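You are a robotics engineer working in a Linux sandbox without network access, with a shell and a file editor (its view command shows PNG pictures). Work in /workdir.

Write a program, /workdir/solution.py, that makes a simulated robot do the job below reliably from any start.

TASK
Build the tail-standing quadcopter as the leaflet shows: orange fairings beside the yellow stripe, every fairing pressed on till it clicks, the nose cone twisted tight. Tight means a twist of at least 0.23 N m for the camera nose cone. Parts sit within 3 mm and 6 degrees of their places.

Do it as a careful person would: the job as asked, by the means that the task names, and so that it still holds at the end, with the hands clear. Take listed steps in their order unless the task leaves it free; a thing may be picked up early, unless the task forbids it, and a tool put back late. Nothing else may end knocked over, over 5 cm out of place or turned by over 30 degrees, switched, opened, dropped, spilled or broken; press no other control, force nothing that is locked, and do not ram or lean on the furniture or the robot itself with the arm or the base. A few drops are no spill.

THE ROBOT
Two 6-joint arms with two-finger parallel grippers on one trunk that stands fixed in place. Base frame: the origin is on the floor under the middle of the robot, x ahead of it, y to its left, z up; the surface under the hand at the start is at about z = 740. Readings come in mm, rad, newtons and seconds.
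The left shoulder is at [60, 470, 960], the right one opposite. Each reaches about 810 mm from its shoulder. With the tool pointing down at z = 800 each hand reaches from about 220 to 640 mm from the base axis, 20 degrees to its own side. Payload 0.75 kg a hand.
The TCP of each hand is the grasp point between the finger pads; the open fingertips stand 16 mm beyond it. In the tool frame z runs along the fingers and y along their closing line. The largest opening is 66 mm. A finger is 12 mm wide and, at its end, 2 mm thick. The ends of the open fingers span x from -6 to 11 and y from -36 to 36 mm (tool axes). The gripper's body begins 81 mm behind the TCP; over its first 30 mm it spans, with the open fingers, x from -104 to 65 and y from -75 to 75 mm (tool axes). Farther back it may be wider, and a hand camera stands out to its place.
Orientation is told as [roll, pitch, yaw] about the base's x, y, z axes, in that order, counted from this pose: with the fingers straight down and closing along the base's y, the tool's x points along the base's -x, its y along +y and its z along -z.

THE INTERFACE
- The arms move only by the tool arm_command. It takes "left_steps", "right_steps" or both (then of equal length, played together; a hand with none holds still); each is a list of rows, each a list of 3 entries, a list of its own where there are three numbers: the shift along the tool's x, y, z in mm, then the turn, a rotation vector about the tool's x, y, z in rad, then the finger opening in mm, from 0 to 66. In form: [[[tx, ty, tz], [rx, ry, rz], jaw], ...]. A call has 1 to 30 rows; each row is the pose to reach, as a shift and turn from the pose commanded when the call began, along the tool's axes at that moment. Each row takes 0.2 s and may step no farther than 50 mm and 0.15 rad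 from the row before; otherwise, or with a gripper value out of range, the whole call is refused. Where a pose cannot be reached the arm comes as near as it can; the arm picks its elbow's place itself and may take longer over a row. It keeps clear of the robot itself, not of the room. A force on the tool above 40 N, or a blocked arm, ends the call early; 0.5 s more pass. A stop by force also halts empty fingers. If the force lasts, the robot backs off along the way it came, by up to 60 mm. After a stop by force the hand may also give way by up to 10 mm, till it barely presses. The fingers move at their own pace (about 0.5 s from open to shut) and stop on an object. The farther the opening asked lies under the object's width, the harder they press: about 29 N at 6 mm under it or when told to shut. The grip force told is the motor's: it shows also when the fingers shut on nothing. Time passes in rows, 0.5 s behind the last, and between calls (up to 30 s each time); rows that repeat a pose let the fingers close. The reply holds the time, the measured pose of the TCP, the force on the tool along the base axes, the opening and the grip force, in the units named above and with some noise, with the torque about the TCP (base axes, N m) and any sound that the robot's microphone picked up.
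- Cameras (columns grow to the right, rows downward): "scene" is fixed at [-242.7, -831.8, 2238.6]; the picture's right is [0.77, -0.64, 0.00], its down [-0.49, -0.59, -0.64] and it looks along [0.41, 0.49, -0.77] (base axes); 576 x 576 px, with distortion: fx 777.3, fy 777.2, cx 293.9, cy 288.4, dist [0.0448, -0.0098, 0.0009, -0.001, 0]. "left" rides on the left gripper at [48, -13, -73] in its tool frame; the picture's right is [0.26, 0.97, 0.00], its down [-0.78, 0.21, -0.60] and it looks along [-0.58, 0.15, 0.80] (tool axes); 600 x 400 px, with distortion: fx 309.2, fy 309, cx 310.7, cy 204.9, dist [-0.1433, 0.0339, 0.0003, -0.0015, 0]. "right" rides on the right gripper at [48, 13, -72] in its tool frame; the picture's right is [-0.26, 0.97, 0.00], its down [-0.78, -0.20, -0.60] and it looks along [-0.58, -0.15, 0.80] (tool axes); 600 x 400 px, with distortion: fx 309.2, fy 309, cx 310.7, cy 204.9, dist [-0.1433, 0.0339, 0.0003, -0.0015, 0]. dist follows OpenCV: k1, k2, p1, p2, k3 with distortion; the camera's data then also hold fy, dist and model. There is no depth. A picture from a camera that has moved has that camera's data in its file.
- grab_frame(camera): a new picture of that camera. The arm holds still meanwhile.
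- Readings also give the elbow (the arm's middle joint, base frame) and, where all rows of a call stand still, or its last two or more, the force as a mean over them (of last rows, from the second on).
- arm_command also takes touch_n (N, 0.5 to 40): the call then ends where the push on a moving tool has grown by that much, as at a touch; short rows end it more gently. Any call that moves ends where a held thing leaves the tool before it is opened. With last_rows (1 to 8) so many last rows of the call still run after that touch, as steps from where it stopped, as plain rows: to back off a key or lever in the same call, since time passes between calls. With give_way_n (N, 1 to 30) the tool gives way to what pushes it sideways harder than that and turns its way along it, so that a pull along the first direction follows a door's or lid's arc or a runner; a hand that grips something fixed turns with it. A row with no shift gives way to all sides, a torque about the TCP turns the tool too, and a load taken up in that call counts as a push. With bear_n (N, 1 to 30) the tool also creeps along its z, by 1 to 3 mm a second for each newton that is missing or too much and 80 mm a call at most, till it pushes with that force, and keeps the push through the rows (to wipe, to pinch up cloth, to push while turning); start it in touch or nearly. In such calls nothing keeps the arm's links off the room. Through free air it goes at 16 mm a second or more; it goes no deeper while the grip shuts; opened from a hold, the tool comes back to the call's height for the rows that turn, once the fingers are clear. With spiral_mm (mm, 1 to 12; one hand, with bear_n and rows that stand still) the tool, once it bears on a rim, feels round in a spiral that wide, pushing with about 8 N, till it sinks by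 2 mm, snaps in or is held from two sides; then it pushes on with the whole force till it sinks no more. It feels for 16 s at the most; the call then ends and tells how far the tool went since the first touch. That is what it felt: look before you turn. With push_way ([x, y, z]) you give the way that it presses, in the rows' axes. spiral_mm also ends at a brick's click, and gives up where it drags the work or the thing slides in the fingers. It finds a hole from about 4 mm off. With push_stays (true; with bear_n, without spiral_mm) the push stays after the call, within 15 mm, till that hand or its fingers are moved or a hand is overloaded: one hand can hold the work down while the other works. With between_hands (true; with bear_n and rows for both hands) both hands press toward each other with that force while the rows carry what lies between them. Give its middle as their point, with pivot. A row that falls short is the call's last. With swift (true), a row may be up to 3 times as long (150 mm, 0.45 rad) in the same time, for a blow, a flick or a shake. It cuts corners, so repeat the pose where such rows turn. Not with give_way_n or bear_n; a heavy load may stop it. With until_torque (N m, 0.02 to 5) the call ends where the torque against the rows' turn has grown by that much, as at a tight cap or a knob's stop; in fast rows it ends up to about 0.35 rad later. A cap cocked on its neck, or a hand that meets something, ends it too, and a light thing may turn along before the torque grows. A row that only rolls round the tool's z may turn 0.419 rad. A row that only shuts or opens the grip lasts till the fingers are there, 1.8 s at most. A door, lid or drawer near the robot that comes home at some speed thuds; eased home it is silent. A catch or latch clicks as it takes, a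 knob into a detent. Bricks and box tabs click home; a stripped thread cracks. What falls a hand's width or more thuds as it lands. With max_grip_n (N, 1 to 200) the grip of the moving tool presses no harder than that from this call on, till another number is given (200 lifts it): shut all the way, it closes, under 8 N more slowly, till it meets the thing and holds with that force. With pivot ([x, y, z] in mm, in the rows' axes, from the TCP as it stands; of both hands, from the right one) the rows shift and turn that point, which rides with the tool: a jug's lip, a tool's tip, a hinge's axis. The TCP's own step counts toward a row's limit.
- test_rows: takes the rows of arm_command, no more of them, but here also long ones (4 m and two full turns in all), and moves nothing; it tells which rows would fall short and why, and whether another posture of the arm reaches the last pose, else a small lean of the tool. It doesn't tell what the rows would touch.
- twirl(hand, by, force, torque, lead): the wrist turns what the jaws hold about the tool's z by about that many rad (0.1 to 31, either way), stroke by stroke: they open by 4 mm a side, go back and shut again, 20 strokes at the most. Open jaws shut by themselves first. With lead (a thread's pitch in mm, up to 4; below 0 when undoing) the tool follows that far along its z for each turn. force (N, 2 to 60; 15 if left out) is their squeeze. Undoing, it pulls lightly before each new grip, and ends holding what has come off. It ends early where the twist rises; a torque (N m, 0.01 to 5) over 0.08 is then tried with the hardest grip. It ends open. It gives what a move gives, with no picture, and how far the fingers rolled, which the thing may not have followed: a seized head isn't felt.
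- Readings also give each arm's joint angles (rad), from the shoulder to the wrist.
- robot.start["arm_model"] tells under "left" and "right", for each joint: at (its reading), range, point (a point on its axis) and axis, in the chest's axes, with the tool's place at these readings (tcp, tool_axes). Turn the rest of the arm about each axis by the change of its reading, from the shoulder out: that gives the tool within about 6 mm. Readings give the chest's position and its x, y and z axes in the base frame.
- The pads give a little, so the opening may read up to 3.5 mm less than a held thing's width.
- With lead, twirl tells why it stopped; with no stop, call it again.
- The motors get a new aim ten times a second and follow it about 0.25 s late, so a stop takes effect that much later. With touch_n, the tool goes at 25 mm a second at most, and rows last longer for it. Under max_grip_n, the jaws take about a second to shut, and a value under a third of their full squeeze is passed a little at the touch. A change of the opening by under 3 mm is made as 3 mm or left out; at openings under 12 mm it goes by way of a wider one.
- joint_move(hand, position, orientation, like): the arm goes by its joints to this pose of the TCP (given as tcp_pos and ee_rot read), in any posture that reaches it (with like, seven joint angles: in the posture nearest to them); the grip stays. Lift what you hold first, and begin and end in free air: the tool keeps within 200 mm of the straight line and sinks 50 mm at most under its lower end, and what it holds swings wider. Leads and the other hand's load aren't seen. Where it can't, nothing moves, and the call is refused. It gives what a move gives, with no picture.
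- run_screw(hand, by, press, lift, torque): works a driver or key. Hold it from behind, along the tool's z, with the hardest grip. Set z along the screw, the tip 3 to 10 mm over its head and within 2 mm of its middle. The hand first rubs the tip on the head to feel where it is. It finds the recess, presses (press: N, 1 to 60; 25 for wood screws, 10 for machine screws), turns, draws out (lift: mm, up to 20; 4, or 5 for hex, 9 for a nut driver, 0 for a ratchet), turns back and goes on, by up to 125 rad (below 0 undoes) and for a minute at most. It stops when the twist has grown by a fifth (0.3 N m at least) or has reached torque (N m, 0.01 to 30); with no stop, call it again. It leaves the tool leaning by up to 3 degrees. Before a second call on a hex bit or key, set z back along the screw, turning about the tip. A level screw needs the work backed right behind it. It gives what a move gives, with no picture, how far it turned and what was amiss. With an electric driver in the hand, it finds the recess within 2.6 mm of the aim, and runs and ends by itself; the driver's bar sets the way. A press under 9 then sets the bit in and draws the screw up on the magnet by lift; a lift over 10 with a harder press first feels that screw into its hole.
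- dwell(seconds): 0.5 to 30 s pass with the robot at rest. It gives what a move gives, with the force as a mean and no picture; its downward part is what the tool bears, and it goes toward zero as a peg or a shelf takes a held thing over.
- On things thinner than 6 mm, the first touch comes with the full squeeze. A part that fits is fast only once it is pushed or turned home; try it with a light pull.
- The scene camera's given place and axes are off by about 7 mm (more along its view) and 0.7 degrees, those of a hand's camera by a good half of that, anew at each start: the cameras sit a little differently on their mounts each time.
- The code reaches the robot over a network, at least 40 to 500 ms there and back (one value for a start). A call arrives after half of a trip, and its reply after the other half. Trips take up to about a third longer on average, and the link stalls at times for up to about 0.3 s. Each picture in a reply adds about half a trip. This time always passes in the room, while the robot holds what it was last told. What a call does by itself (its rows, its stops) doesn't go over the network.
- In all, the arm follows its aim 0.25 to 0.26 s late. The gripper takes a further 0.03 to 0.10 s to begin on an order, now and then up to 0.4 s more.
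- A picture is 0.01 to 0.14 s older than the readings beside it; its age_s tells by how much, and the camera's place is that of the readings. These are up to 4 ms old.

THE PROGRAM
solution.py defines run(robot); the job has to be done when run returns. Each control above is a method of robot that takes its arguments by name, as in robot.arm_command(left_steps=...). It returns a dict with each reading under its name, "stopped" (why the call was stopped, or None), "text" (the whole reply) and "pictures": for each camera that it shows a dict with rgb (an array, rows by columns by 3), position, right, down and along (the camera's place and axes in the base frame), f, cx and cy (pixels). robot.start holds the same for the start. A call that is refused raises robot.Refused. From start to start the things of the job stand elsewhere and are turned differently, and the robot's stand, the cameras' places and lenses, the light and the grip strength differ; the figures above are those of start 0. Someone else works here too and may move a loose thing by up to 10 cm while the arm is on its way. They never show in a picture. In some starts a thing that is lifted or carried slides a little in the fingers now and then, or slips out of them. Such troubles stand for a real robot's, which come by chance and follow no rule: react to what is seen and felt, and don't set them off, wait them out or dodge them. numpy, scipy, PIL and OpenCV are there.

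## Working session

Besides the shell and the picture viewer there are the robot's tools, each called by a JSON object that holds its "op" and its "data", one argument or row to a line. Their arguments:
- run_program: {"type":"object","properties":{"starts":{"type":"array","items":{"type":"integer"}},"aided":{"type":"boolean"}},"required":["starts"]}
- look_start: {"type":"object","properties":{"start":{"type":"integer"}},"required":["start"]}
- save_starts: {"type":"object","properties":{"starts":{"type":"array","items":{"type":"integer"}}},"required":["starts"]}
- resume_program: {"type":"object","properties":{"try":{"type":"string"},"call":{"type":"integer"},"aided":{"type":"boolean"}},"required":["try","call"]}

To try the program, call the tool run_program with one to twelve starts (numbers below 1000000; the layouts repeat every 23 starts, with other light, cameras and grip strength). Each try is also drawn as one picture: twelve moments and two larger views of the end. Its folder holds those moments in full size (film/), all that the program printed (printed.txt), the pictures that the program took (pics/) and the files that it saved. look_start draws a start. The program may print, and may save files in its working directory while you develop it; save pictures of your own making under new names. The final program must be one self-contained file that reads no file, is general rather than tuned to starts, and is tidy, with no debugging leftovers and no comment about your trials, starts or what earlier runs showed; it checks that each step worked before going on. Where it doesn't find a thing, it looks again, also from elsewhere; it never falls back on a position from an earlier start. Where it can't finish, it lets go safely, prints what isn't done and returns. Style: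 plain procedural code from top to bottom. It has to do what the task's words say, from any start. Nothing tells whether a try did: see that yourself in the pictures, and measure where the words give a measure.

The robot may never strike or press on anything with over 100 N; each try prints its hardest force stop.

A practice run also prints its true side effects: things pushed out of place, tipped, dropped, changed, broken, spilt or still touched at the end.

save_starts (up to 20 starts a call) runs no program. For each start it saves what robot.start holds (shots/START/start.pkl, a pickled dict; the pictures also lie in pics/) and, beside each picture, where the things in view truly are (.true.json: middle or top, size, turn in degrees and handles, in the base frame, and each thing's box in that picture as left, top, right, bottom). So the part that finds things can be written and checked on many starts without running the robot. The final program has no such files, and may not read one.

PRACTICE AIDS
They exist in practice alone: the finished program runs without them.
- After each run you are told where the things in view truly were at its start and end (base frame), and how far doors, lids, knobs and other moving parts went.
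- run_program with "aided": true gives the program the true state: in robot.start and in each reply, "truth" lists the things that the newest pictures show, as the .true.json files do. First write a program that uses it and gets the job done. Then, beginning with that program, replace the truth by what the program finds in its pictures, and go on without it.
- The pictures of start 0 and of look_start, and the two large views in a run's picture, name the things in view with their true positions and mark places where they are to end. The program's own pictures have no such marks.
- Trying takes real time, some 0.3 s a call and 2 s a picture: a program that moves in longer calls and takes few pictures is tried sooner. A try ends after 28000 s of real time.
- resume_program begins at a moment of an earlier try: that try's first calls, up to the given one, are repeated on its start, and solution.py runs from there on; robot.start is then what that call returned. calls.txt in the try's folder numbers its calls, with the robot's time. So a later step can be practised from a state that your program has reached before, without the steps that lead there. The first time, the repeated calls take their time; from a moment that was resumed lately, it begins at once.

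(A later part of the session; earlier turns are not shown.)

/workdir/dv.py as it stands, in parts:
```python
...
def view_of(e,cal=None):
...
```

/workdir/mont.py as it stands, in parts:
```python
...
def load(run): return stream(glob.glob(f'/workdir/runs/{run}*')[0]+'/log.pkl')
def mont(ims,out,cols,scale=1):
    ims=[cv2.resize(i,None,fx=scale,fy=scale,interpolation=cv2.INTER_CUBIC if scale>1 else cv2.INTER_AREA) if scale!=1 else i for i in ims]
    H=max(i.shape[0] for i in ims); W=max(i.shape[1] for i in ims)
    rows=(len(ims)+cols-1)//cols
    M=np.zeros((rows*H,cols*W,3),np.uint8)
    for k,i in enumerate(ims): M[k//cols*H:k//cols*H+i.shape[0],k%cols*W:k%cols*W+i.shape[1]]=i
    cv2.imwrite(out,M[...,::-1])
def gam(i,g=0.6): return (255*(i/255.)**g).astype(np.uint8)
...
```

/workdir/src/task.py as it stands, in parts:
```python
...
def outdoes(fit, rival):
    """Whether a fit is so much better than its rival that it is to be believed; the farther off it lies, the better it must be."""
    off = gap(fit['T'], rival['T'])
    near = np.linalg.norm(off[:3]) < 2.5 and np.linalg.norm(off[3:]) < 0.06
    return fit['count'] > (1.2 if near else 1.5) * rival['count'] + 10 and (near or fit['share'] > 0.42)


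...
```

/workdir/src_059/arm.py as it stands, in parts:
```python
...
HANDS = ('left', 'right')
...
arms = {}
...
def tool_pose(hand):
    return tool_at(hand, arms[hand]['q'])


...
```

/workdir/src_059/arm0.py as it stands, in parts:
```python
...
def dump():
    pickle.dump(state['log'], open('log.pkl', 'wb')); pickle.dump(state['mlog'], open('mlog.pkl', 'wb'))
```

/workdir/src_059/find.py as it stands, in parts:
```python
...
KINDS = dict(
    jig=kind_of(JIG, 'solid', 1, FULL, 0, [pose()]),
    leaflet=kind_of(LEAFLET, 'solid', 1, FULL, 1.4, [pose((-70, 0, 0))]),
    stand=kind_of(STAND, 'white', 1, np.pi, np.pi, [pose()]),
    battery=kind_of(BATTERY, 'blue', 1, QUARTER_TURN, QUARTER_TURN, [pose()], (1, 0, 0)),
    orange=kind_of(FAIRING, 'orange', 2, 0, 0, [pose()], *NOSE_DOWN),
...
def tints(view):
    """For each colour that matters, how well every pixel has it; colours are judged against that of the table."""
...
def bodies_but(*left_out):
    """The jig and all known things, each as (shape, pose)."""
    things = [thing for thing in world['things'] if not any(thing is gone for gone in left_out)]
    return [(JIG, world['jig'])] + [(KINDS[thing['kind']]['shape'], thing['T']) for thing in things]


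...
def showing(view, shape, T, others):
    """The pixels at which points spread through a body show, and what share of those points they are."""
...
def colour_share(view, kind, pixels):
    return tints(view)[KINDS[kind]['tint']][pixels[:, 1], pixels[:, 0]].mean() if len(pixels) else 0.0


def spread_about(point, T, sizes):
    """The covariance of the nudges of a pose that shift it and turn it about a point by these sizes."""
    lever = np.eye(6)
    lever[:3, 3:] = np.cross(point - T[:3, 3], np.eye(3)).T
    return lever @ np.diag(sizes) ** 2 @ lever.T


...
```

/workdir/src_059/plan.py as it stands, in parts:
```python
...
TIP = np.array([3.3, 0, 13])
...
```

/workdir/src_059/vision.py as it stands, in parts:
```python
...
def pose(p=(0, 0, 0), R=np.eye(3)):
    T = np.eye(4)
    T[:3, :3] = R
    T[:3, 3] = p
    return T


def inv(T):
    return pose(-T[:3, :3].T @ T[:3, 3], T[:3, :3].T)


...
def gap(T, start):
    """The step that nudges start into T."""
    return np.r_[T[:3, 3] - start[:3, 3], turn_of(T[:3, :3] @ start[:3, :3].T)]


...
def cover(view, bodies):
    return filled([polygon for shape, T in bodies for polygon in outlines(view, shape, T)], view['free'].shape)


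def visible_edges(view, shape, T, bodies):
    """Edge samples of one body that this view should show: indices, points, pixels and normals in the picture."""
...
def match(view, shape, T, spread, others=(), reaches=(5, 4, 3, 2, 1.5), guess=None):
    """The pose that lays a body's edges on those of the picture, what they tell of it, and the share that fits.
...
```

```bash
cd /workdir && cat > t63.py <<'E'
from dv import *
o=pickle.load(open('h3_0.pkl','rb'))+pickle.load(open('h3_1.pkl','rb'))
rows=[]
for x in o:
    b=x['best']; c=[]
    for f in x['slid']:
        off=gap(f['T'],b['T']); d=np.linalg.norm(off[:3]); a=np.linalg.norm(off[3:])
        if d>3.5 or a>0.08: c.append((f['count']*f['share']/(b['count']*b['share']+1),d,a,f))
    if not c: continue
    r,d,a,f=max(c,key=lambda t:t[0])
    trig=b['share']<0.85*x['clear']
    if r>1.12: rows.append((x['kind'],-r,'%s %s n%d r%.2f d%.0f a%.2f | %.2f %3.0f c%.2f -> %.2f %3.0f c%.2f | trig %d outdo %d'%(x['kind'][:5],x['run'].replace('_start','/'),x['n'],r,d,a,b['share'],b['count'],b['colour'],f['share'],f['count'],f['colour'],trig,outdoes(f,b))))
for r in sorted(rows): print(r[2])
E
python3 t63.py
```

```text
batte 060/265 n534 r3.04 d10 a0.11 | 0.35  73 c0.53 -> 0.63 127 c0.41 | trig 1 outdo 1
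batte 048/239 n560 r2.53 d4 a0.07 | 0.55  69 c0.67 -> 0.88 113 c0.65 | trig 1 outdo 0
batte 060/265 n576 r2.47 d46 a1.11 | 0.49  97 c0.44 -> 0.81 150 c0.75 | trig 0 outdo 0
batte 060/265 n582 r2.22 d46 a1.10 | 0.52 103 c0.44 -> 0.81 150 c0.74 | trig 0 outdo 0
batte 060/265 n564 r2.04 d46 a1.10 | 0.52 104 c0.44 -> 0.78 145 c0.72 | trig 0 outdo 0
batte 060/265 n617 r1.99 d34 a0.49 | 0.59 114 c0.10 -> 0.90 151 c0.21 | trig 1 outdo 0
batte 060/265 n570 r1.74 d45 a1.10 | 0.54 107 c0.45 -> 0.74 138 c0.73 | trig 0 outdo 0
batte 060/265 n552 r1.69 d44 a1.11 | 0.57 111 c0.43 -> 0.75 143 c0.76 | trig 0 outdo 0
batte 060/265 n620 r1.59 d34 a0.48 | 0.70 110 c0.40 -> 0.86 144 c0.15 | trig 0 outdo 0
batte 060/263 n644 r1.58 d4 a0.09 | 0.62 103 c0.73 -> 0.76 135 c0.69 | trig 0 outdo 0
batte 060/265 n540 r1.55 d45 a1.18 | 0.55 109 c0.40 -> 0.69 135 c0.63 | trig 0 outdo 0
batte 060/265 n558 r1.52 d46 a1.11 | 0.51 100 c0.43 -> 0.65 122 c0.74 | trig 0 outdo 0
batte 060/265 n546 r1.45 d47 a1.14 | 0.54 106 c0.41 -> 0.67 127 c0.67 | trig 0 outdo 0
batte 048/239 n552 r1.45 d4 a0.07 | 0.74  95 c0.69 -> 0.88 118 c0.64 | trig 0 outdo 0
batte 048/238 n527 r1.43 d65 a1.18 | 0.75 101 c0.65 -> 0.86 127 c0.78 | trig 0 outdo 0
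batte 048/239 n550 r1.42 d4 a0.07 | 0.73  93 c0.70 -> 0.86 114 c0.67 | trig 0 outdo 0
batte 048/234 n536 r1.41 d4 a0.08 | 0.62  83 c0.63 -> 0.71 104 c0.63 | trig 1 outdo 0
batte 046/219 n507 r1.37 d67 a1.24 | 0.66 109 c0.65 -> 0.87 116 c0.73 | trig 0 outdo 0
batte 060/263 n696 r1.36 d4 a0.10 | 0.69 105 c0.73 -> 0.77 129 c0.68 | trig 0 outdo 0
batte 060/265 n528 r1.34 d8 a0.18 | 0.50 110 c0.52 -> 0.65 118 c0.55 | trig 1 outdo 0
batte 060/263 n659 r1.34 d4 a0.09 | 0.67 107 c0.73 -> 0.76 129 c0.68 | trig 0 outdo 0
batte 048/240 n625 r1.30 d3 a0.09 | 0.61  89 c0.67 -> 0.68 105 c0.70 | trig 0 outdo 0
batte 060/265 n523 r1.29 d7 a0.01 | 0.63 136 c0.60 -> 0.79 142 c0.70 | trig 0 outdo 0
batte 060/263 n652 r1.28 d4 a0.10 | 0.65 102 c0.72 -> 0.69 124 c0.68 | trig 0 outdo 0
batte 046/221 n616 r1.22 d4 a0.07 | 0.76 156 c0.62 -> 0.83 176 c0.65 | trig 0 outdo 0
batte 060/263 n686 r1.20 d4 a0.10 | 0.71 107 c0.74 -> 0.75 124 c0.68 | trig 0 outdo 0
batte 060/265 n585 r1.19 d9 a0.31 | 0.64 125 c0.47 -> 0.78 123 c0.48 | trig 0 outdo 0
batte 060/265 n521 r1.18 d5 a0.00 | 0.70 143 c0.63 -> 0.79 151 c0.71 | trig 0 outdo 0
batte 043/200 n516 r1.17 d7 a0.27 | 0.59  86 c0.63 -> 0.56 107 c0.62 | trig 0 outdo 0
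batte 048/235 n601 r1.16 d5 a0.24 | 0.55 105 c0.63 -> 0.63 108 c0.59 | trig 1 outdo 0
batte 048/235 n586 r1.14 d8 a0.05 | 0.51  94 c0.67 -> 0.65  86 c0.69 | trig 1 outdo 0
motor 046/224 n337 r2.58 d4 a0.04 | 0.43  39 c0.97 -> 0.69  67 c0.97 | trig 1 outdo 0
motor 046/224 n339 r2.47 d4 a0.01 | 0.46  41 c0.98 -> 0.71  69 c0.98 | trig 0 outdo 0
motor 046/224 n335 r2.23 d2 a0.13 | 0.41  50 c0.93 -> 0.65  74 c0.95 | trig 1 outdo 0
motor 043/196 n256 r1.41 d5 a0.05 | 0.47  47 c0.91 -> 0.56  58 c0.91 | trig 0 outdo 0
motor 043/196 n258 r1.35 d5 a0.05 | 0.46  46 c0.92 -> 0.54  55 c0.91 | trig 0 outdo 0
motor 060/265 n349 r1.15 d5 a0.10 | 0.45  67 c0.91 -> 0.48  74 c0.91 | trig 1 outdo 0
orang 046/222 n103 r9.25 d17 a0.72 | 0.19  11 c1.00 -> 0.69  40 c1.00 | trig 1 outdo 1
orang 046/222 n602 r4.31 d4 a0.21 | 0.32  17 c0.99 -> 0.77  36 c1.00 | trig 1 outdo 1
white 046/219 n352 r4.50 d20 a0.97 | 0.33  17 c0.94 -> 0.76  38 c0.92 | trig 1 outdo 1
white 043/195 n391 r3.41 d20 a1.00 | 0.37  20 c0.93 -> 0.74  39 c0.96 | trig 1 outdo 0
white 046/228 n348 r2.70 d22 a0.92 | 0.44  23 c0.93 -> 0.83  36 c0.88 | trig 1 outdo 0
wing 048/240 n227 r29.75 d12 a0.06 | 0.13  28 c0.78 -> 0.76 182 c1.00 | trig 1 outdo 1
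wing 043/185 n187 r24.40 d22 a0.59 | 0.13  33 c0.58 -> 0.70 186 c0.99 | trig 1 outdo 1
wing 060/266 n121 r13.45 d34 a1.21 | 0.12  22 c0.96 -> 0.49  96 c1.00 | trig 1 outdo 1
wing 046/220 n159 r10.79 d18 a0.66 | 0.18  44 c0.77 -> 0.61 154 c1.00 | trig 1 outdo 1
wing 043/198 n146 r8.32 d6 a0.03 | 0.22  57 c0.95 -> 0.67 169 c0.95 | trig 1 outdo 1
wing 046/226 n200 r7.36 d16 a0.57 | 0.25  43 c0.95 -> 0.60 146 c1.00 | trig 1 outdo 1
wing 048/238 n199 r7.22 d5 a0.02 | 0.26  54 c0.97 -> 0.69 160 c0.97 | trig 1 outdo 1
wing 048/232 n155 r6.73 d6 a0.04 | 0.25  63 c0.87 -> 0.66 171 c0.88 | trig 1 outdo 1
wing 048/235 n81 r5.39 d15 a0.35 | 0.31  65 c0.60 -> 0.69 165 c0.91 | trig 1 outdo 1
wing 060/262 n73 r5.36 d4 a0.02 | 0.32  83 c0.82 -> 0.78 192 c0.84 | trig 1 outdo 1
wing 043/198 n164 r2.66 d2 a0.09 | 0.38  75 c0.98 -> 0.62 126 c0.98 | trig 1 outdo 1
wing 046/226 n246 r2.46 d10 a0.12 | 0.40  69 c0.93 -> 0.62 114 c0.93 | trig 1 outdo 1
wing 043/198 n213 r2.28 d2 a0.08 | 0.37  67 c0.98 -> 0.57 103 c1.00 | trig 1 outdo 0
wing 043/198 n298 r1.97 d10 a0.17 | 0.45  79 c1.00 -> 0.63 115 c1.00 | trig 0 outdo 0
wing 048/240 n173 r1.96 d5 a0.00 | 0.52 127 c0.93 -> 0.72 181 c0.91 | trig 1 outdo 0
wing 048/238 n112 r1.94 d5 a0.03 | 0.46  65 c1.00 -> 0.58 103 c1.00 | trig 1 outdo 0
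wing 060/270 n266 r1.89 d5 a0.04 | 0.55 112 c0.94 -> 0.74 160 c0.92 | trig 1 outdo 0
wing 048/238 n122 r1.89 d4 a0.04 | 0.51  60 c1.00 -> 0.62  96 c1.00 | trig 0 outdo 0
wing 043/198 n268 r1.81 d9 a0.19 | 0.44  77 c0.99 -> 0.60 106 c0.99 | trig 0 outdo 0
wing 043/198 n294 r1.78 d13 a0.23 | 0.48  80 c1.00 -> 0.62 113 c0.99 | trig 0 outdo 0
wing 048/235 n79 r1.69 d4 a0.03 | 0.50 112 c0.90 -> 0.65 147 c0.93 | trig 1 outdo 0
wing 043/198 n276 r1.65 d8 a0.20 | 0.47  83 c0.98 -> 0.60 109 c0.99 | trig 0 outdo 0
wing 043/198 n262 r1.63 d9 a0.18 | 0.46  81 c0.99 -> 0.59 106 c0.99 | trig 0 outdo 0
wing 043/198 n288 r1.56 d12 a0.23 | 0.49  84 c0.99 -> 0.60 109 c0.99 | trig 0 outdo 0
wing 043/198 n281 r1.53 d9 a0.18 | 0.46  81 c0.98 -> 0.57 102 c0.98 | trig 0 outdo 0
wing 048/236 n151 r1.50 d4 a0.14 | 0.55  92 c1.00 -> 0.69 112 c1.00 | trig 0 outdo 0
wing 043/198 n215 r1.49 d1 a0.14 | 0.45  85 c0.99 -> 0.57 103 c0.99 | trig 1 outdo 0
wing 043/198 n227 r1.48 d3 a0.17 | 0.51  97 c0.99 -> 0.64 118 c0.99 | trig 0 outdo 0
wing 043/198 n234 r1.38 d3 a0.16 | 0.52  98 c0.99 -> 0.64 113 c0.99 | trig 0 outdo 0
wing 060/266 n152 r1.38 d8 a0.20 | 0.53  76 c1.00 -> 0.56 102 c0.99 | trig 0 outdo 0
wing 043/198 n253 r1.34 d4 a0.15 | 0.51  90 c0.99 -> 0.60 104 c0.99 | trig 0 outdo 0
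wing 046/224 n167 r1.31 d5 a0.08 | 0.53  97 c1.00 -> 0.60 114 c1.00 | trig 1 outdo 0
wing 043/198 n244 r1.29 d3 a0.14 | 0.54 100 c0.99 -> 0.64 111 c0.99 | trig 0 outdo 0
wing 060/266 n142 r1.29 d0 a0.11 | 0.55  99 c1.00 -> 0.59 121 c1.00 | trig 0 outdo 0
```

```bash
cd /workdir && cat > t64.py <<'E'
from dv import *
import time
o=pickle.load(open('h3_0.pkl','rb'))+pickle.load(open('h3_1.pkl','rb'))
want={}
for x in o: want.setdefault(x['run'],{})[x['n']]=x
runs=sorted(want)[int(sys.argv[1])::2]
out=[]; t0=time.time()
for run in runs:
    for e in load(run):
        if e['n'] not in want[run] or e['cam'] not in HANDS: continue
        x=want[run][e['n']]
        h=e['cam']; v=view_of(e); th=arms[h]['held']; tool=tool_pose(h)
        shape,grip=KINDS[th['kind']]['shape'],th['grip']
        local=dict(v,T=inv(tool)@v['T']); others=[(b,inv(tool)@T) for b,T in bodies_but(th)]
        skew = max(abs(grip[1, 2]) - 0.06, 0)
        spread = spread_about(TIP, grip, np.add([1.5, 0.6, 1.5, 0.015, 0.05, 0.015], skew * np.array([15, 8, 15, 0.6, 0.5, 0.6])))
        down=-tool[2,:3]*[1,0,1]
        x['sunk']=[match(local, shape, pose(d*down)@grip, spread, others, (6, 4, 3, 2, 1.5)) for d in range(-6,28,3)]
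        for f in x['sunk']:
            px,f['shown']=showing(local,shape,f['T'],others); f['colour']=colour_share(v,th['kind'],px); f.pop('known')
        x['tool']=tool
        out.append(x)
print(len(out),time.time()-t0)
pickle.dump(out,open('h4_%s.pkl'%sys.argv[1],'wb'))
E
export OMP_NUM_THREADS=1 OPENBLAS_NUM_THREADS=1; (timeout 560 python3 t64.py 0 & timeout 560 python3 t64.py 1; wait); sed -e "s/h3_/h4_/g" -e "s/x\['slid'\]/x['sunk']/" -e "s/r>1.12/r>1.05/" t63.py > t65.py; python3 t65.py | cut -c1-100
```

```text
269 68.71146869659424
270 69.08923029899597
batte 060/265 n534 r3.50 d23 a0.13 | 0.35  73 c0.53 -> 0.80 116 c0.64 | trig 1 outdo 0
batte 048/239 n560 r2.52 d4 a0.07 | 0.55  69 c0.67 -> 0.88 112 c0.65 | trig 1 outdo 0
batte 048/240 n625 r1.68 d6 a0.10 | 0.61  89 c0.67 -> 0.81 115 c0.73 | trig 0 outdo 0
batte 060/265 n528 r1.63 d24 a0.12 | 0.50 110 c0.52 -> 0.78 117 c0.68 | trig 1 outdo 0
batte 060/266 n568 r1.62 d10 a0.06 | 0.55 122 c0.71 -> 0.73 151 c0.74 | trig 1 outdo 0
batte 043/196 n528 r1.55 d7 a0.04 | 0.73  77 c0.70 -> 0.72 124 c0.67 | trig 0 outdo 0
batte 043/200 n509 r1.46 d5 a0.05 | 0.59 138 c0.66 -> 0.71 170 c0.69 | trig 1 outdo 0
batte 048/235 n586 r1.46 d7 a0.02 | 0.51  94 c0.67 -> 0.73  98 c0.68 | trig 1 outdo 0
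batte 048/235 n576 r1.44 d8 a0.01 | 0.53 120 c0.68 -> 0.67 138 c0.67 | trig 1 outdo 0
batte 048/239 n552 r1.43 d4 a0.07 | 0.74  95 c0.69 -> 0.86 118 c0.65 | trig 0 outdo 0
batte 048/239 n550 r1.42 d4 a0.07 | 0.73  93 c0.70 -> 0.86 114 c0.67 | trig 0 outdo 0
batte 060/265 n523 r1.33 d22 a0.02 | 0.63 136 c0.60 -> 0.83 139 c0.67 | trig 0 outdo 0
batte 048/234 n528 r1.30 d9 a0.01 | 0.76 116 c0.63 -> 0.89 131 c0.69 | trig 0 outdo 0
batte 048/235 n601 r1.30 d6 a0.05 | 0.55 105 c0.63 -> 0.58 132 c0.58 | trig 1 outdo 0
batte 060/265 n65 r1.29 d4 a0.07 | 0.74 158 c0.71 -> 0.83 185 c0.67 | trig 0 outdo 0
batte 060/265 n521 r1.29 d22 a0.01 | 0.70 143 c0.63 -> 0.86 151 c0.69 | trig 0 outdo 0
batte 048/238 n527 r1.29 d29 a0.04 | 0.75 101 c0.65 -> 0.76 129 c0.72 | trig 0 outdo 0
batte 048/234 n536 r1.27 d10 a0.06 | 0.62  83 c0.63 -> 0.73  91 c0.67 | trig 1 outdo 0
batte 060/265 n576 r1.23 d5 a0.00 | 0.49  97 c0.44 -> 0.54 112 c0.36 | trig 0 outdo 0
batte 046/221 n616 r1.22 d4 a0.07 | 0.76 156 c0.62 -> 0.83 176 c0.65 | trig 0 outdo 0
batte 060/265 n582 r1.21 d6 a0.02 | 0.52 103 c0.44 -> 0.56 117 c0.36 | trig 0 outdo 0
batte 043/200 n516 r1.21 d9 a0.03 | 0.59  86 c0.63 -> 0.53 117 c0.58 | trig 0 outdo 0
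batte 043/185 n569 r1.19 d10 a0.05 | 0.68 144 c0.67 -> 0.79 149 c0.70 | trig 0 outdo 0
batte 048/234 n526 r1.19 d10 a0.00 | 0.78 125 c0.61 -> 0.87 134 c0.67 | trig 0 outdo 0
batte 060/265 n564 r1.17 d12 a0.03 | 0.52 104 c0.44 -> 0.65 100 c0.67 | trig 0 outdo 0
batte 048/239 n568 r1.17 d8 a0.01 | 0.73  85 c0.68 -> 0.86  86 c0.66 | trig 0 outdo 0
batte 046/221 n523 r1.15 d7 a0.03 | 0.63 125 c0.69 -> 0.74 124 c0.70 | trig 1 outdo 0
batte 048/237 n524 r1.15 d7 a0.06 | 0.77 117 c0.66 -> 0.82 127 c0.68 | trig 1 outdo 0
batte 046/225 n524 r1.13 d7 a0.01 | 0.75 141 c0.70 -> 0.74 164 c0.67 | trig 0 outdo 0
batte 043/201 n513 r1.13 d4 a0.05 | 0.65 142 c0.70 -> 0.70 150 c0.69 | trig 0 outdo 0
batte 060/271 n666 r1.12 d10 a0.06 | 0.81 125 c0.65 -> 0.81 141 c0.65 | trig 0 outdo 0
batte 060/261 n544 r1.12 d12 a0.06 | 0.76  88 c0.66 -> 0.84  90 c0.73 | trig 0 outdo 0
batte 048/240 n707 r1.09 d4 a0.05 | 0.79 109 c0.69 -> 0.84 113 c0.72 | trig 0 outdo 0
batte 060/265 n558 r1.09 d5 a0.00 | 0.51 100 c0.43 -> 0.52 109 c0.35 | trig 0 outdo 0
batte 060/265 n620 r1.09 d6 a0.04 | 0.70 110 c0.40 -> 0.72 117 c0.48 | trig 0 outdo 0
batte 060/263 n635 r1.08 d3 a0.09 | 0.67 112 c0.73 -> 0.68 121 c0.68 | trig 0 outdo 0
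batte 043/202 n523 r1.08 d6 a0.03 | 0.84  94 c0.69 -> 0.71 123 c0.66 | trig 0 outdo 0
batte 043/185 n584 r1.08 d9 a0.03 | 0.64 119 c0.68 -> 0.79 105 c0.69 | trig 0 outdo 0
batte 046/228 n506 r1.07 d11 a0.07 | 0.70 144 c0.63 -> 0.76 143 c0.66 | trig 0 outdo 0
batte 046/221 n521 r1.07 d5 a0.00 | 0.84 158 c0.69 -> 0.92 155 c0.71 | trig 0 outdo 0
batte 060/262 n506 r1.06 d6 a0.02 | 0.87 148 c0.69 -> 0.83 166 c0.72 | trig 0 outdo 0
motor 046/224 n339 r2.51 d4 a0.01 | 0.46  41 c0.98 -> 0.72  69 c0.98 | trig 0 outdo 0
motor 046/224 n337 r2.50 d4 a0.03 | 0.43  39 c0.97 -> 0.68  66 c0.97 | trig 1 outdo 0
motor 046/224 n335 r1.86 d3 a0.09 | 0.41  50 c0.93 -> 0.64  63 c0.95 | trig 1 outdo 0
motor 043/196 n256 r1.15 d4 a0.03 | 0.47  47 c0.91 -> 0.53  50 c0.89 | trig 0 outdo 0
motor 046/219 n325 r1.09 d2 a0.10 | 0.47  70 c0.81 -> 0.51  73 c0.82 | trig 1 outdo 0
orang 046/222 n602 r1.05 d5 a0.03 | 0.32  17 c0.99 -> 0.39  18 c0.93 | trig 1 outdo 0
wing 048/240 n227 r7.66 d12 a0.06 | 0.13  28 c0.78 -> 0.39  91 c1.00 | trig 1 outdo 0
wing 048/238 n199 r3.26 d6 a0.07 | 0.26  54 c0.97 -> 0.45 111 c0.97 | trig 1 outdo 1
wing 043/185 n187 r3.01 d24 a0.05 | 0.13  33 c0.58 -> 0.24  68 c0.90 | trig 1 outdo 0
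wing 048/232 n155 r3.00 d7 a0.05 | 0.25  63 c0.87 -> 0.44 113 c0.90 | trig 1 outdo 1
wing 043/198 n164 r2.66 d2 a0.09 | 0.38  75 c0.98 -> 0.62 126 c0.98 | trig 1 outdo 1
wing 046/220 n159 r2.51 d6 a0.03 | 0.18  44 c0.77 -> 0.31  71 c0.68 | trig 1 outdo 0
wing 043/198 n146 r2.27 d5 a0.04 | 0.22  57 c0.95 -> 0.35  89 c0.96 | trig 1 outdo 0
wing 048/238 n112 r2.03 d5 a0.03 | 0.46  65 c1.00 -> 0.59 105 c1.00 | trig 1 outdo 0
wing 048/240 n173 r1.90 d5 a0.00 | 0.52 127 c0.93 -> 0.71 178 c0.91 | trig 1 outdo 0
wing 043/198 n213 r1.76 d4 a0.06 | 0.37  67 c0.98 -> 0.50  90 c1.00 | trig 1 outdo 0
wing 060/262 n73 r1.75 d5 a0.02 | 0.32  83 c0.82 -> 0.44 112 c0.83 | trig 1 outdo 0
wing 048/238 n122 r1.32 d10 a0.06 | 0.51  60 c1.00 -> 0.54  78 c1.00 | trig 0 outdo 0
wing 060/264 n114 r1.28 d4 a0.01 | 0.55 113 c1.00 -> 0.64 126 c0.99 | trig 0 outdo 0
wing 043/198 n215 r1.18 d2 a0.11 | 0.45  85 c0.99 -> 0.51  92 c0.99 | trig 1 outdo 0
wing 043/198 n276 r1.16 d4 a0.03 | 0.47  83 c0.98 -> 0.52  89 c0.99 | trig 0 outdo 0
wing 060/266 n152 r1.15 d26 a0.05 | 0.53  76 c1.00 -> 0.56  85 c0.89 | trig 0 outdo 0
wing 048/236 n263 r1.12 d7 a0.07 | 0.50 104 c1.00 -> 0.60  99 c0.98 | trig 0 outdo 0
wing 046/226 n246 r1.10 d3 a0.11 | 0.40  69 c0.93 -> 0.44  73 c0.91 | trig 1 outdo 0
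wing 060/266 n121 r1.08 d23 a0.05 | 0.12  22 c0.96 -> 0.12  31 c0.83 | trig 1 outdo 0
wing 043/198 n281 r1.07 d4 a0.02 | 0.46  81 c0.98 -> 0.48  86 c0.99 | trig 0 outdo 0
wing 060/264 n112 r1.07 d6 a0.05 | 0.49 101 c0.99 -> 0.53 101 c0.97 | trig 1 outdo 0
```

```bash
cd /workdir && cat > t66.py <<'E'
from dv import *
o=pickle.load(open('h4_0.pkl','rb'))+pickle.load(open('h4_1.pkl','rb'))
ims=[]; cache={}
for key in sys.argv[2:]:
    r,st,n=key.split('/'); run=f'{r}_start{st}'; n=int(n)
    x=next(x for x in o if x['run']==run and x['n']==n)
    if run not in cache: cache={run:load(run)}
    e=next(e for e in cache[run] if e['n']==n)
    v=view_of(e); h=e['cam']; tool=tool_pose(h); shape=KINDS[x['kind']]['shape']
    b=x['best']; f=max([f for f in sum((x[k] for k in sys.argv[1].split('+')),[]) if np.linalg.norm(gap(f['T'],b['T'])[:3])>3.5 or np.linalg.norm(gap(f['T'],b['T'])[3:])>0.08],key=lambda f:f['count']*f['share'])
    im=gam(v['rgb'].astype(np.uint8),0.7); S=2; im=cv2.resize(im,None,fx=S,fy=S,interpolation=cv2.INTER_CUBIC); P=[]
    for fit,c in ((b,(255,0,0)),(f,(0,255,0))):
        T=tool@fit['T']; uv=visible_edges(v,shape,T,[(shape,T)])[2]; P.append(uv)
        for u in uv: cv2.circle(im,tuple(((u+0.5)*S-0.5).round().astype(int).tolist()),1,c,-1)
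    P=np.vstack(P); c=(P.min(0)+P.max(0))/2; w,hh=(150,260) if x['kind']=='battery' else (200,200)
    x0=int(np.clip(c[0]-w/2,0,600-w)*S); y0=int(np.clip(c[1]-hh/2,0,400-hh)*S)
    im=np.ascontiguousarray(im[y0:y0+hh*S,x0:x0+w*S][::-1,::-1]); cv2.putText(im,key,(5,15),0,0.5,(255,255,0),1); ims.append(im)
mont(ims,'v/a.png',4,1.0)
E
python3 t66.py sunk 048/240/625 060/266/568 043/196/528 043/200/509 048/235/576 048/234/528 048/238/527 060/271/666
```

```text
(no output)
```

View /workdir/v/a.png

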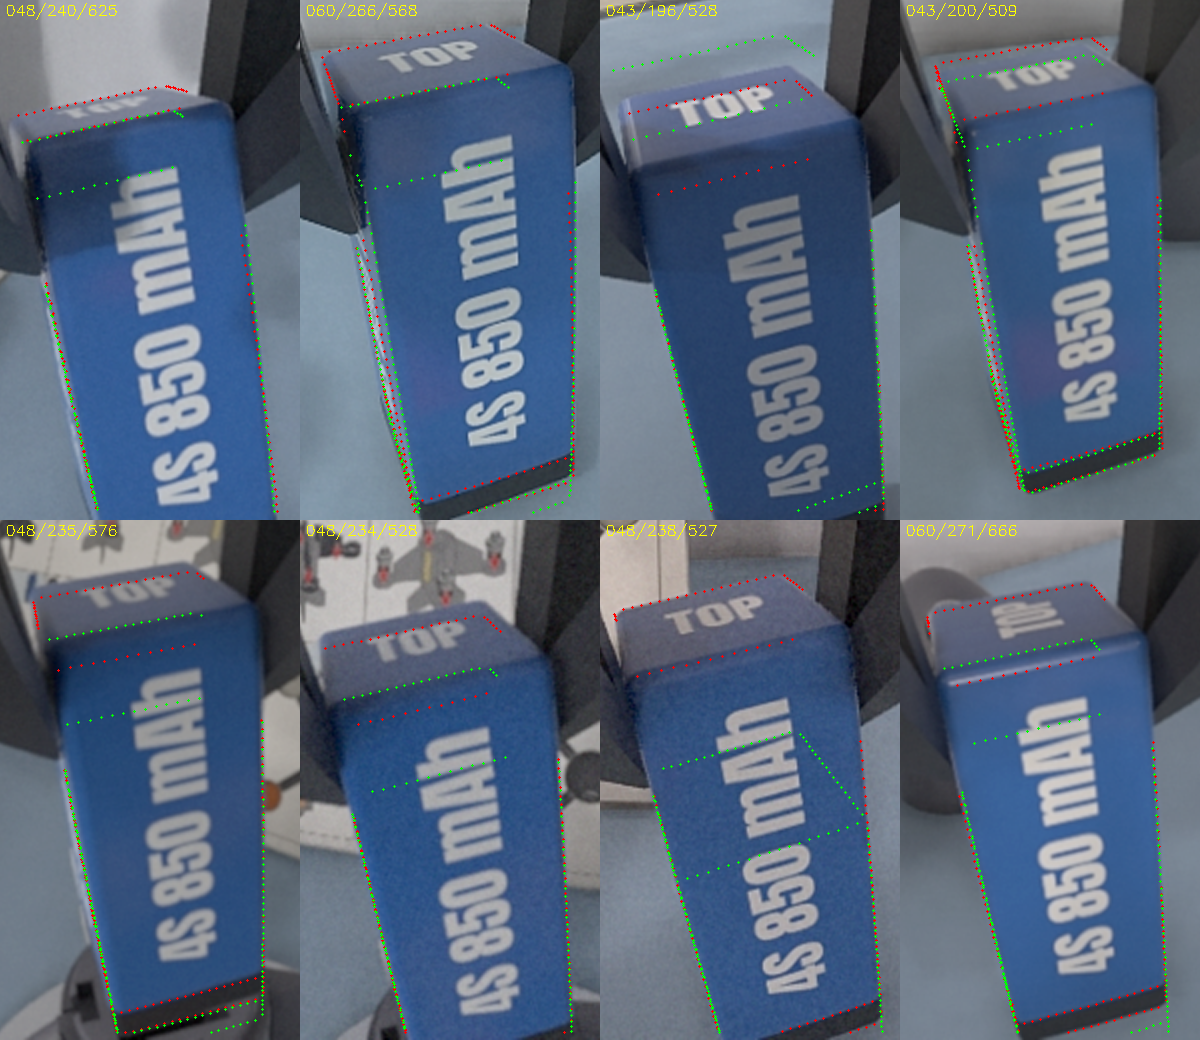

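```bash
cd /workdir && cat > t67.py <<'E'
from dv import *
o=pickle.load(open('h4_0.pkl','rb'))+pickle.load(open('h4_1.pkl','rb'))
want={}
for x in o: want.setdefault(x['run'],{})[x['n']]=x
runs=sorted(want)[int(sys.argv[1])::2]
out=[]
for run in runs:
    for e in load(run):
        if e['n'] not in want[run] or e['cam'] not in HANDS: continue
        x=want[run][e['n']]
        h=e['cam']; v=view_of(e); th=arms[h]['held']; tool=tool_pose(h); shape=KINDS[th['kind']]['shape']
        tint=tints(v)[KINDS[th['kind']]['tint']]; b=x['best']; cb=cover(v,[(shape,tool@b['T'])])>0
        for f in x['slid']+x['sunk']:
            cf=cover(v,[(shape,tool@f['T'])])>0
            vac=cb&~cf&v['free']; new=cf&~cb&v['free']
            f.update(vac=vac.sum()/max((cb&v['free']).sum(),1),vt=tint[vac].mean() if vac.any() else 1,new=new.sum()/max((cb&v['free']).sum(),1),nt=tint[new].mean() if new.any() else 0)
        out.append(x)
pickle.dump(out,open('h5_%s.pkl'%sys.argv[1],'wb'))
E
cat > t68.py <<'E'
from dv import *
o=pickle.load(open('h5_0.pkl','rb'))+pickle.load(open('h5_1.pkl','rb'))
rows=[]
for x in o:
    b=x['best']; c=[]
    for f in x['slid']+x['sunk']:
        off=gap(f['T'],b['T']); d=np.linalg.norm(off[:3]); a=np.linalg.norm(off[3:])
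        gain=f['vac']*(1-2*f['vt'])+f['new']*(2*f['nt']-1)
        r=f['count']*f['share']/(b['count']*b['share']+1)
        if (d>3 or a>0.08) and r>1.1 and gain>0.02: c.append((r,d,a,f,gain))
    if not c: continue
    r,d,a,f,gain=max(c,key=lambda t:t[0])
    trig=b['share']<0.85*x['clear']
    if not (trig and outdoes(f,b)): rows.append((x['kind'],-r,'%s %s/%d r%.2f d%.0f a%.2f | %.2f>%.2f vac %.2f t%.2f new %.2f t%.2f gain %.2f trig %d'%(x['kind'][:3],x['run'].replace('_start','/'),x['n'],r,d,a,b['share'],f['share'],f['vac'],f['vt'],f['new'],f['nt'],gain,trig)))
for r in sorted(rows): print(r[2])
E
export OMP_NUM_THREADS=1 OPENBLAS_NUM_THREADS=1; (python3 t67.py 0 & python3 t67.py 1; wait); python3 t68.py
```

```text
bat 060/265/534 r3.50 d23 a0.13 | 0.35>0.80 vac 0.27 t0.00 new 0.03 t0.86 gain 0.30 trig 1
bat 060/265/576 r2.47 d46 a1.11 | 0.49>0.81 vac 0.51 t0.17 new 0.05 t0.04 gain 0.29 trig 0
bat 060/265/582 r2.22 d46 a1.10 | 0.52>0.81 vac 0.51 t0.17 new 0.05 t0.04 gain 0.30 trig 0
bat 060/265/564 r2.04 d46 a1.10 | 0.52>0.78 vac 0.50 t0.15 new 0.05 t0.07 gain 0.30 trig 0
bat 060/265/617 r1.99 d34 a0.49 | 0.59>0.90 vac 0.34 t0.09 new 0.00 t0.45 gain 0.28 trig 1
bat 048/239/560 r1.88 d8 a0.07 | 0.55>0.85 vac 0.10 t0.01 new 0.01 t0.45 gain 0.10 trig 1
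bat 060/265/570 r1.74 d45 a1.10 | 0.54>0.74 vac 0.50 t0.15 new 0.05 t0.07 gain 0.30 trig 0
bat 060/265/552 r1.69 d44 a1.11 | 0.57>0.75 vac 0.48 t0.13 new 0.07 t0.06 gain 0.29 trig 0
bat 048/240/625 r1.68 d6 a0.10 | 0.61>0.81 vac 0.06 t0.03 new 0.01 t0.79 gain 0.06 trig 0
bat 060/266/568 r1.68 d3 a0.05 | 0.55>0.69 vac 0.03 t0.01 new 0.01 t0.96 gain 0.04 trig 1
bat 060/265/528 r1.63 d24 a0.12 | 0.50>0.78 vac 0.27 t0.00 new 0.04 t0.89 gain 0.30 trig 1
bat 060/265/540 r1.55 d45 a1.18 | 0.55>0.69 vac 0.44 t0.12 new 0.08 t0.05 gain 0.27 trig 0
bat 060/265/558 r1.52 d46 a1.11 | 0.51>0.65 vac 0.50 t0.15 new 0.05 t0.06 gain 0.30 trig 0
bat 043/200/509 r1.46 d5 a0.05 | 0.59>0.71 vac 0.05 t0.04 new 0.00 t0.46 gain 0.05 trig 1
bat 048/235/586 r1.46 d7 a0.02 | 0.51>0.73 vac 0.09 t0.01 new 0.04 t0.06 gain 0.06 trig 1
bat 060/265/546 r1.45 d47 a1.14 | 0.54>0.67 vac 0.48 t0.15 new 0.05 t0.06 gain 0.29 trig 0
bat 048/235/576 r1.44 d8 a0.01 | 0.53>0.67 vac 0.10 t0.01 new 0.03 t0.00 gain 0.06 trig 1
bat 060/265/523 r1.33 d22 a0.02 | 0.63>0.83 vac 0.26 t0.00 new 0.02 t0.71 gain 0.27 trig 0
bat 048/234/528 r1.30 d9 a0.01 | 0.76>0.89 vac 0.12 t0.13 new 0.00 t0.13 gain 0.09 trig 0
bat 060/265/521 r1.29 d22 a0.01 | 0.70>0.86 vac 0.25 t0.00 new 0.02 t0.71 gain 0.26 trig 0
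bat 048/234/536 r1.27 d10 a0.06 | 0.62>0.73 vac 0.13 t0.12 new 0.00 t0.15 gain 0.09 trig 1
bat 043/185/569 r1.27 d3 a0.07 | 0.68>0.77 vac 0.03 t0.01 new 0.01 t0.91 gain 0.04 trig 0
bat 048/235/601 r1.24 d14 a0.10 | 0.55>0.76 vac 0.17 t0.04 new 0.03 t0.01 gain 0.13 trig 1
bat 046/221/616 r1.22 d4 a0.07 | 0.76>0.83 vac 0.04 t0.18 new 0.00 t0.43 gain 0.02 trig 0
bat 060/265/585 r1.19 d9 a0.31 | 0.64>0.78 vac 0.03 t0.00 new 0.04 t0.74 gain 0.05 trig 0
bat 048/234/526 r1.19 d10 a0.00 | 0.78>0.87 vac 0.13 t0.08 new 0.00 t0.02 gain 0.10 trig 0
bat 048/239/568 r1.17 d8 a0.01 | 0.73>0.86 vac 0.10 t0.01 new 0.00 t0.46 gain 0.10 trig 0
bat 046/221/523 r1.15 d7 a0.03 | 0.63>0.74 vac 0.08 t0.03 new 0.00 t0.01 gain 0.07 trig 1
bat 048/237/524 r1.15 d7 a0.06 | 0.77>0.82 vac 0.08 t0.04 new 0.00 t0.14 gain 0.08 trig 1
bat 043/200/516 r1.14 d10 a0.02 | 0.59>0.69 vac 0.12 t0.01 new 0.10 t0.06 gain 0.03 trig 0
bat 060/263/633 r1.13 d3 a0.08 | 0.73>0.81 vac 0.03 t0.02 new 0.01 t0.64 gain 0.03 trig 0
bat 043/201/513 r1.13 d4 a0.05 | 0.65>0.70 vac 0.06 t0.26 new 0.00 t0.82 gain 0.03 trig 0
bat 060/271/666 r1.12 d10 a0.06 | 0.81>0.81 vac 0.14 t0.13 new 0.03 t0.02 gain 0.07 trig 0
bat 060/261/544 r1.12 d12 a0.06 | 0.76>0.84 vac 0.16 t0.14 new 0.00 t0.70 gain 0.11 trig 0
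bat 048/239/550 r1.11 d8 a0.04 | 0.73>0.85 vac 0.10 t0.10 new 0.01 t0.29 gain 0.08 trig 0
bat 046/230/518 r1.10 d3 a0.07 | 0.76>0.81 vac 0.04 t0.07 new 0.00 t0.68 gain 0.03 trig 0
bat 043/196/528 r1.10 d4 a0.01 | 0.73>0.79 vac 0.06 t0.19 new 0.00 t0.11 gain 0.04 trig 0
mot 046/224/339 r2.24 d5 a0.03 | 0.46>0.66 vac 0.07 t1.00 new 0.10 t0.92 gain 0.02 trig 0
win 043/198/213 r2.35 d3 a0.02 | 0.37>0.59 vac 0.13 t0.30 new 0.01 t0.93 gain 0.06 trig 1
win 048/238/112 r2.03 d5 a0.03 | 0.46>0.59 vac 0.01 t0.32 new 0.13 t0.87 gain 0.10 trig 1
win 043/198/298 r1.97 d10 a0.17 | 0.45>0.63 vac 0.11 t0.00 new 0.00 t0.62 gain 0.11 trig 0
win 048/240/173 r1.96 d5 a0.00 | 0.52>0.72 vac 0.06 t0.00 new 0.02 t0.02 gain 0.04 trig 1
win 060/270/266 r1.89 d5 a0.04 | 0.55>0.74 vac 0.02 t0.41 new 0.05 t0.96 gain 0.05 trig 1
win 048/238/122 r1.89 d4 a0.04 | 0.51>0.62 vac 0.00 t0.00 new 0.10 t0.88 gain 0.08 trig 0
win 048/235/79 r1.69 d4 a0.03 | 0.50>0.65 vac 0.06 t0.02 new 0.04 t0.29 gain 0.04 trig 1
win 043/198/215 r1.49 d1 a0.14 | 0.45>0.57 vac 0.16 t0.35 new 0.01 t0.56 gain 0.05 trig 1
win 043/198/227 r1.48 d3 a0.17 | 0.51>0.64 vac 0.17 t0.36 new 0.00 t0.32 gain 0.05 trig 0
win 060/266/152 r1.34 d3 a0.10 | 0.53>0.60 vac 0.02 t0.09 new 0.06 t0.86 gain 0.06 trig 0
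win 043/198/281 r1.23 d7 a0.05 | 0.46>0.50 vac 0.06 t0.59 new 0.06 t0.88 gain 0.03 trig 0
win 043/198/262 r1.17 d8 a0.05 | 0.46>0.48 vac 0.06 t0.58 new 0.06 t0.83 gain 0.03 trig 0
```

```bash
cd /workdir && python3 t66.py slid+sunk 043/198/213 043/198/298 048/238/112 048/240/173 060/270/266 048/235/79 046/224/337 043/196/256 046/219/352 043/195/391 046/228/348 048/236/151 && python3 -c "
import cv2; i=cv2.imread('/workdir/v/a.png'); cv2.imwrite('/workdir/v/a.png',cv2.resize(i,None,fx=0.9,fy=0.9,interpolation=cv2.INTER_AREA))"
```

```text
(no output)
```

View /workdir/v/a.png

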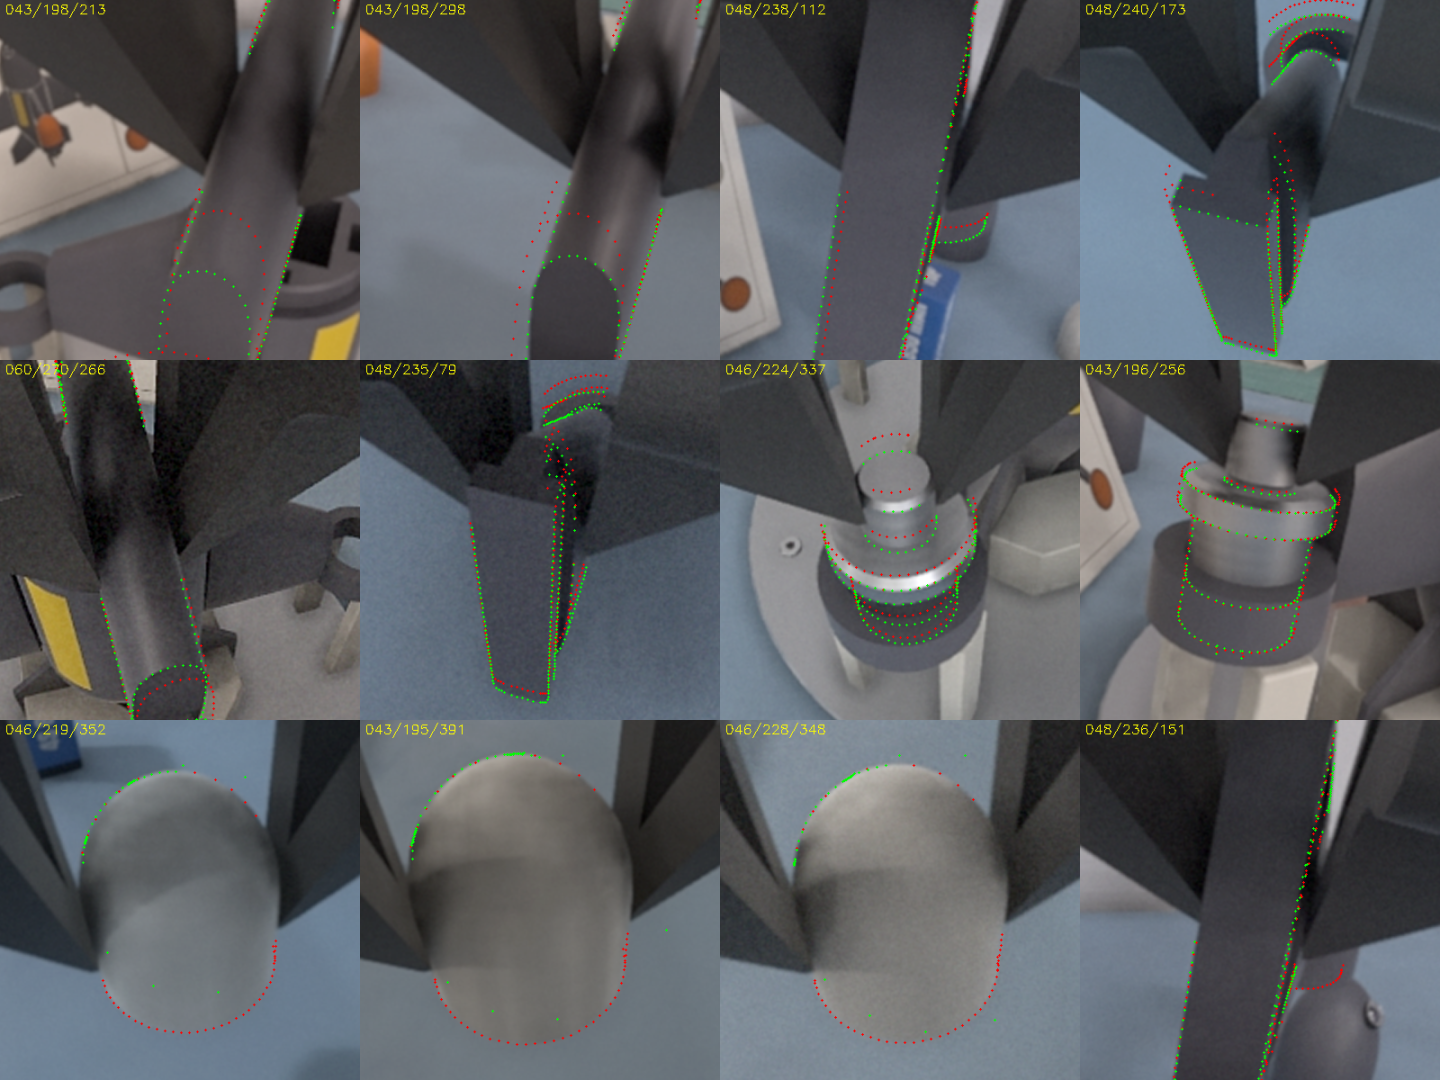

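```bash
cd /workdir && cat > t69.py <<'E'
from dv import *
o=pickle.load(open('h5_0.pkl','rb'))+pickle.load(open('h5_1.pkl','rb'))
rows=[]
def newrule(kind,f,b):
    off=gap(f['T'],b['T']); near=np.linalg.norm(off[:3])<2.5 and np.linalg.norm(off[3:])<0.06
    r=f['count']*f['share']/(b['count']*b['share']+1); gain=f['vac']*(1-2*f['vt'])+f['new']*(2*f['nt']-1)
    if near: return f['count']>1.2*b['count']+10
    return f['share']>0.42 and r>1.15 and gain>(-0.06 if r>(2.2 if kind=='battery' else 1.6) else 0.2)
for x in o:
    b=x['best']; key=lambda f:f['count']*f['share']
    old=max([b]+[f for f in x['slid'] if b['share']<0.85*x['clear'] and outdoes(f,b)],key=key)
    new=max([b]+[f for f in x['sunk']+(x['slid'] if b['share']<0.85*x['clear'] else []) if newrule(x['kind'],f,b)],key=key)
    if old is b and new is b: continue
    s='%s %s/%d %.2f '%(x['kind'][:3],x['run'].replace('_start','/'),x['n'],b['share'])
    for f in (old,new):
        off=gap(f['T'],b['T']); gain=0 if f is b else f['vac']*(1-2*f['vt'])+f['new']*(2*f['nt']-1)
        s+='| same ' if f is old and old is new and s.count('|') else '| - ' if f is b else '| r%.1f d%.0f a%.2f s%.2f g%.2f '%(key(f)/(key(b)+1),np.linalg.norm(off[:3]),np.linalg.norm(off[3:]),f['share'],gain)
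    rows.append(s)
print('\n'.join(sorted(rows)))
E
python3 t69.py
```

```text
bat 043/202/523 0.84 | - | r1.2 d2 a0.05 s0.77 g-0.00 
bat 046/221/629 0.71 | r1.5 d1 a0.00 s0.79 g-0.01 | same 
bat 048/239/560 0.55 | - | r2.5 d4 a0.07 s0.88 g-0.03 
bat 060/265/521 0.70 | - | r1.3 d22 a0.01 s0.86 g0.26 
bat 060/265/523 0.63 | - | r1.3 d22 a0.02 s0.83 g0.27 
bat 060/265/528 0.50 | - | r1.6 d24 a0.12 s0.78 g0.30 
bat 060/265/534 0.35 | r3.0 d10 a0.11 s0.63 g-0.10 | r3.5 d23 a0.13 s0.80 g0.30 
bat 060/265/617 0.59 | - | r2.0 d34 a0.49 s0.90 g0.28 
mot 046/224/335 0.41 | - | r1.9 d4 a0.09 s0.65 g-0.06 
mot 046/224/337 0.43 | - | r2.6 d3 a0.05 s0.70 g-0.01 
mot 046/224/339 0.46 | - | r2.5 d4 a0.01 s0.72 g0.01 
mot 048/232/272 0.45 | - | r1.7 d1 a0.07 s0.58 g-0.04 
ora 046/222/103 0.19 | r9.2 d17 a0.72 s0.69 g-0.12 | r4.0 d18 a0.99 s0.42 g0.00 
ora 046/222/602 0.32 | r4.3 d4 a0.21 s0.77 g0.06 | same 
whi 046/219/352 0.33 | r4.5 d20 a0.97 s0.76 g-0.19 | - 
win 043/185/187 0.13 | r24.4 d22 a0.59 s0.70 g0.70 | same 
win 043/198/146 0.22 | r8.3 d6 a0.03 s0.67 g0.14 | same 
win 043/198/164 0.38 | r2.7 d2 a0.09 s0.62 g-0.01 | r2.7 d2 a0.09 s0.62 g-0.01 
win 043/198/213 0.37 | - | r2.3 d3 a0.02 s0.59 g0.06 
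win 046/220/159 0.18 | r10.8 d18 a0.66 s0.61 g0.58 | same 
win 046/226/200 0.25 | r7.4 d16 a0.57 s0.60 g0.37 | same 
win 046/226/246 0.40 | r2.5 d10 a0.12 s0.62 g0.04 | same 
win 048/232/155 0.25 | r6.7 d6 a0.04 s0.66 g0.09 | same 
win 048/235/79 0.50 | - | r1.7 d4 a0.03 s0.65 g0.04 
win 048/235/81 0.31 | r5.4 d15 a0.35 s0.69 g0.49 | same 
win 048/238/112 0.46 | - | r2.0 d5 a0.03 s0.59 g0.10 
win 048/238/199 0.26 | r7.2 d5 a0.02 s0.69 g0.14 | same 
win 048/240/173 0.52 | - | r2.0 d5 a0.00 s0.72 g0.04 
win 048/240/227 0.13 | r29.7 d12 a0.06 s0.76 g0.52 | same 
win 060/262/73 0.32 | r5.4 d4 a0.02 s0.78 g0.11 | same 
win 060/266/121 0.12 | r13.5 d34 a1.21 s0.49 g0.45 | same 
win 060/270/266 0.55 | - | r1.9 d5 a0.04 s0.74 g0.05 
```

```bash
cd /workdir && python3 t66.py slid+sunk 046/222/103 046/222/602 060/265/617 048/239/560; grep -A7 "^10[0-3] \(gripped\)" runs/046_start222/notes.txt | cut -c1-120; grep -B1 -A3 "^9. MOVE" runs/046_start222/notes.txt | cut -c1-120
```

```text
92 recheck white [0.4 0.18 0.3 0.00] 1.15 0.98 1.00 1.00
92 MOVE orange right (table,295,-60,0,z1.0) 10.45 42.00 [643.7 -48.9 738.8]
92 travel 100 23.90
94 recheck orange [-0.7 -1.7 2.0 0.00] 0.48 0.77 0.98 0.45
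94 recheck orange [-2.3 -1.5 0.4 -0.00] 0.56 0.79 1.00 0.59
```

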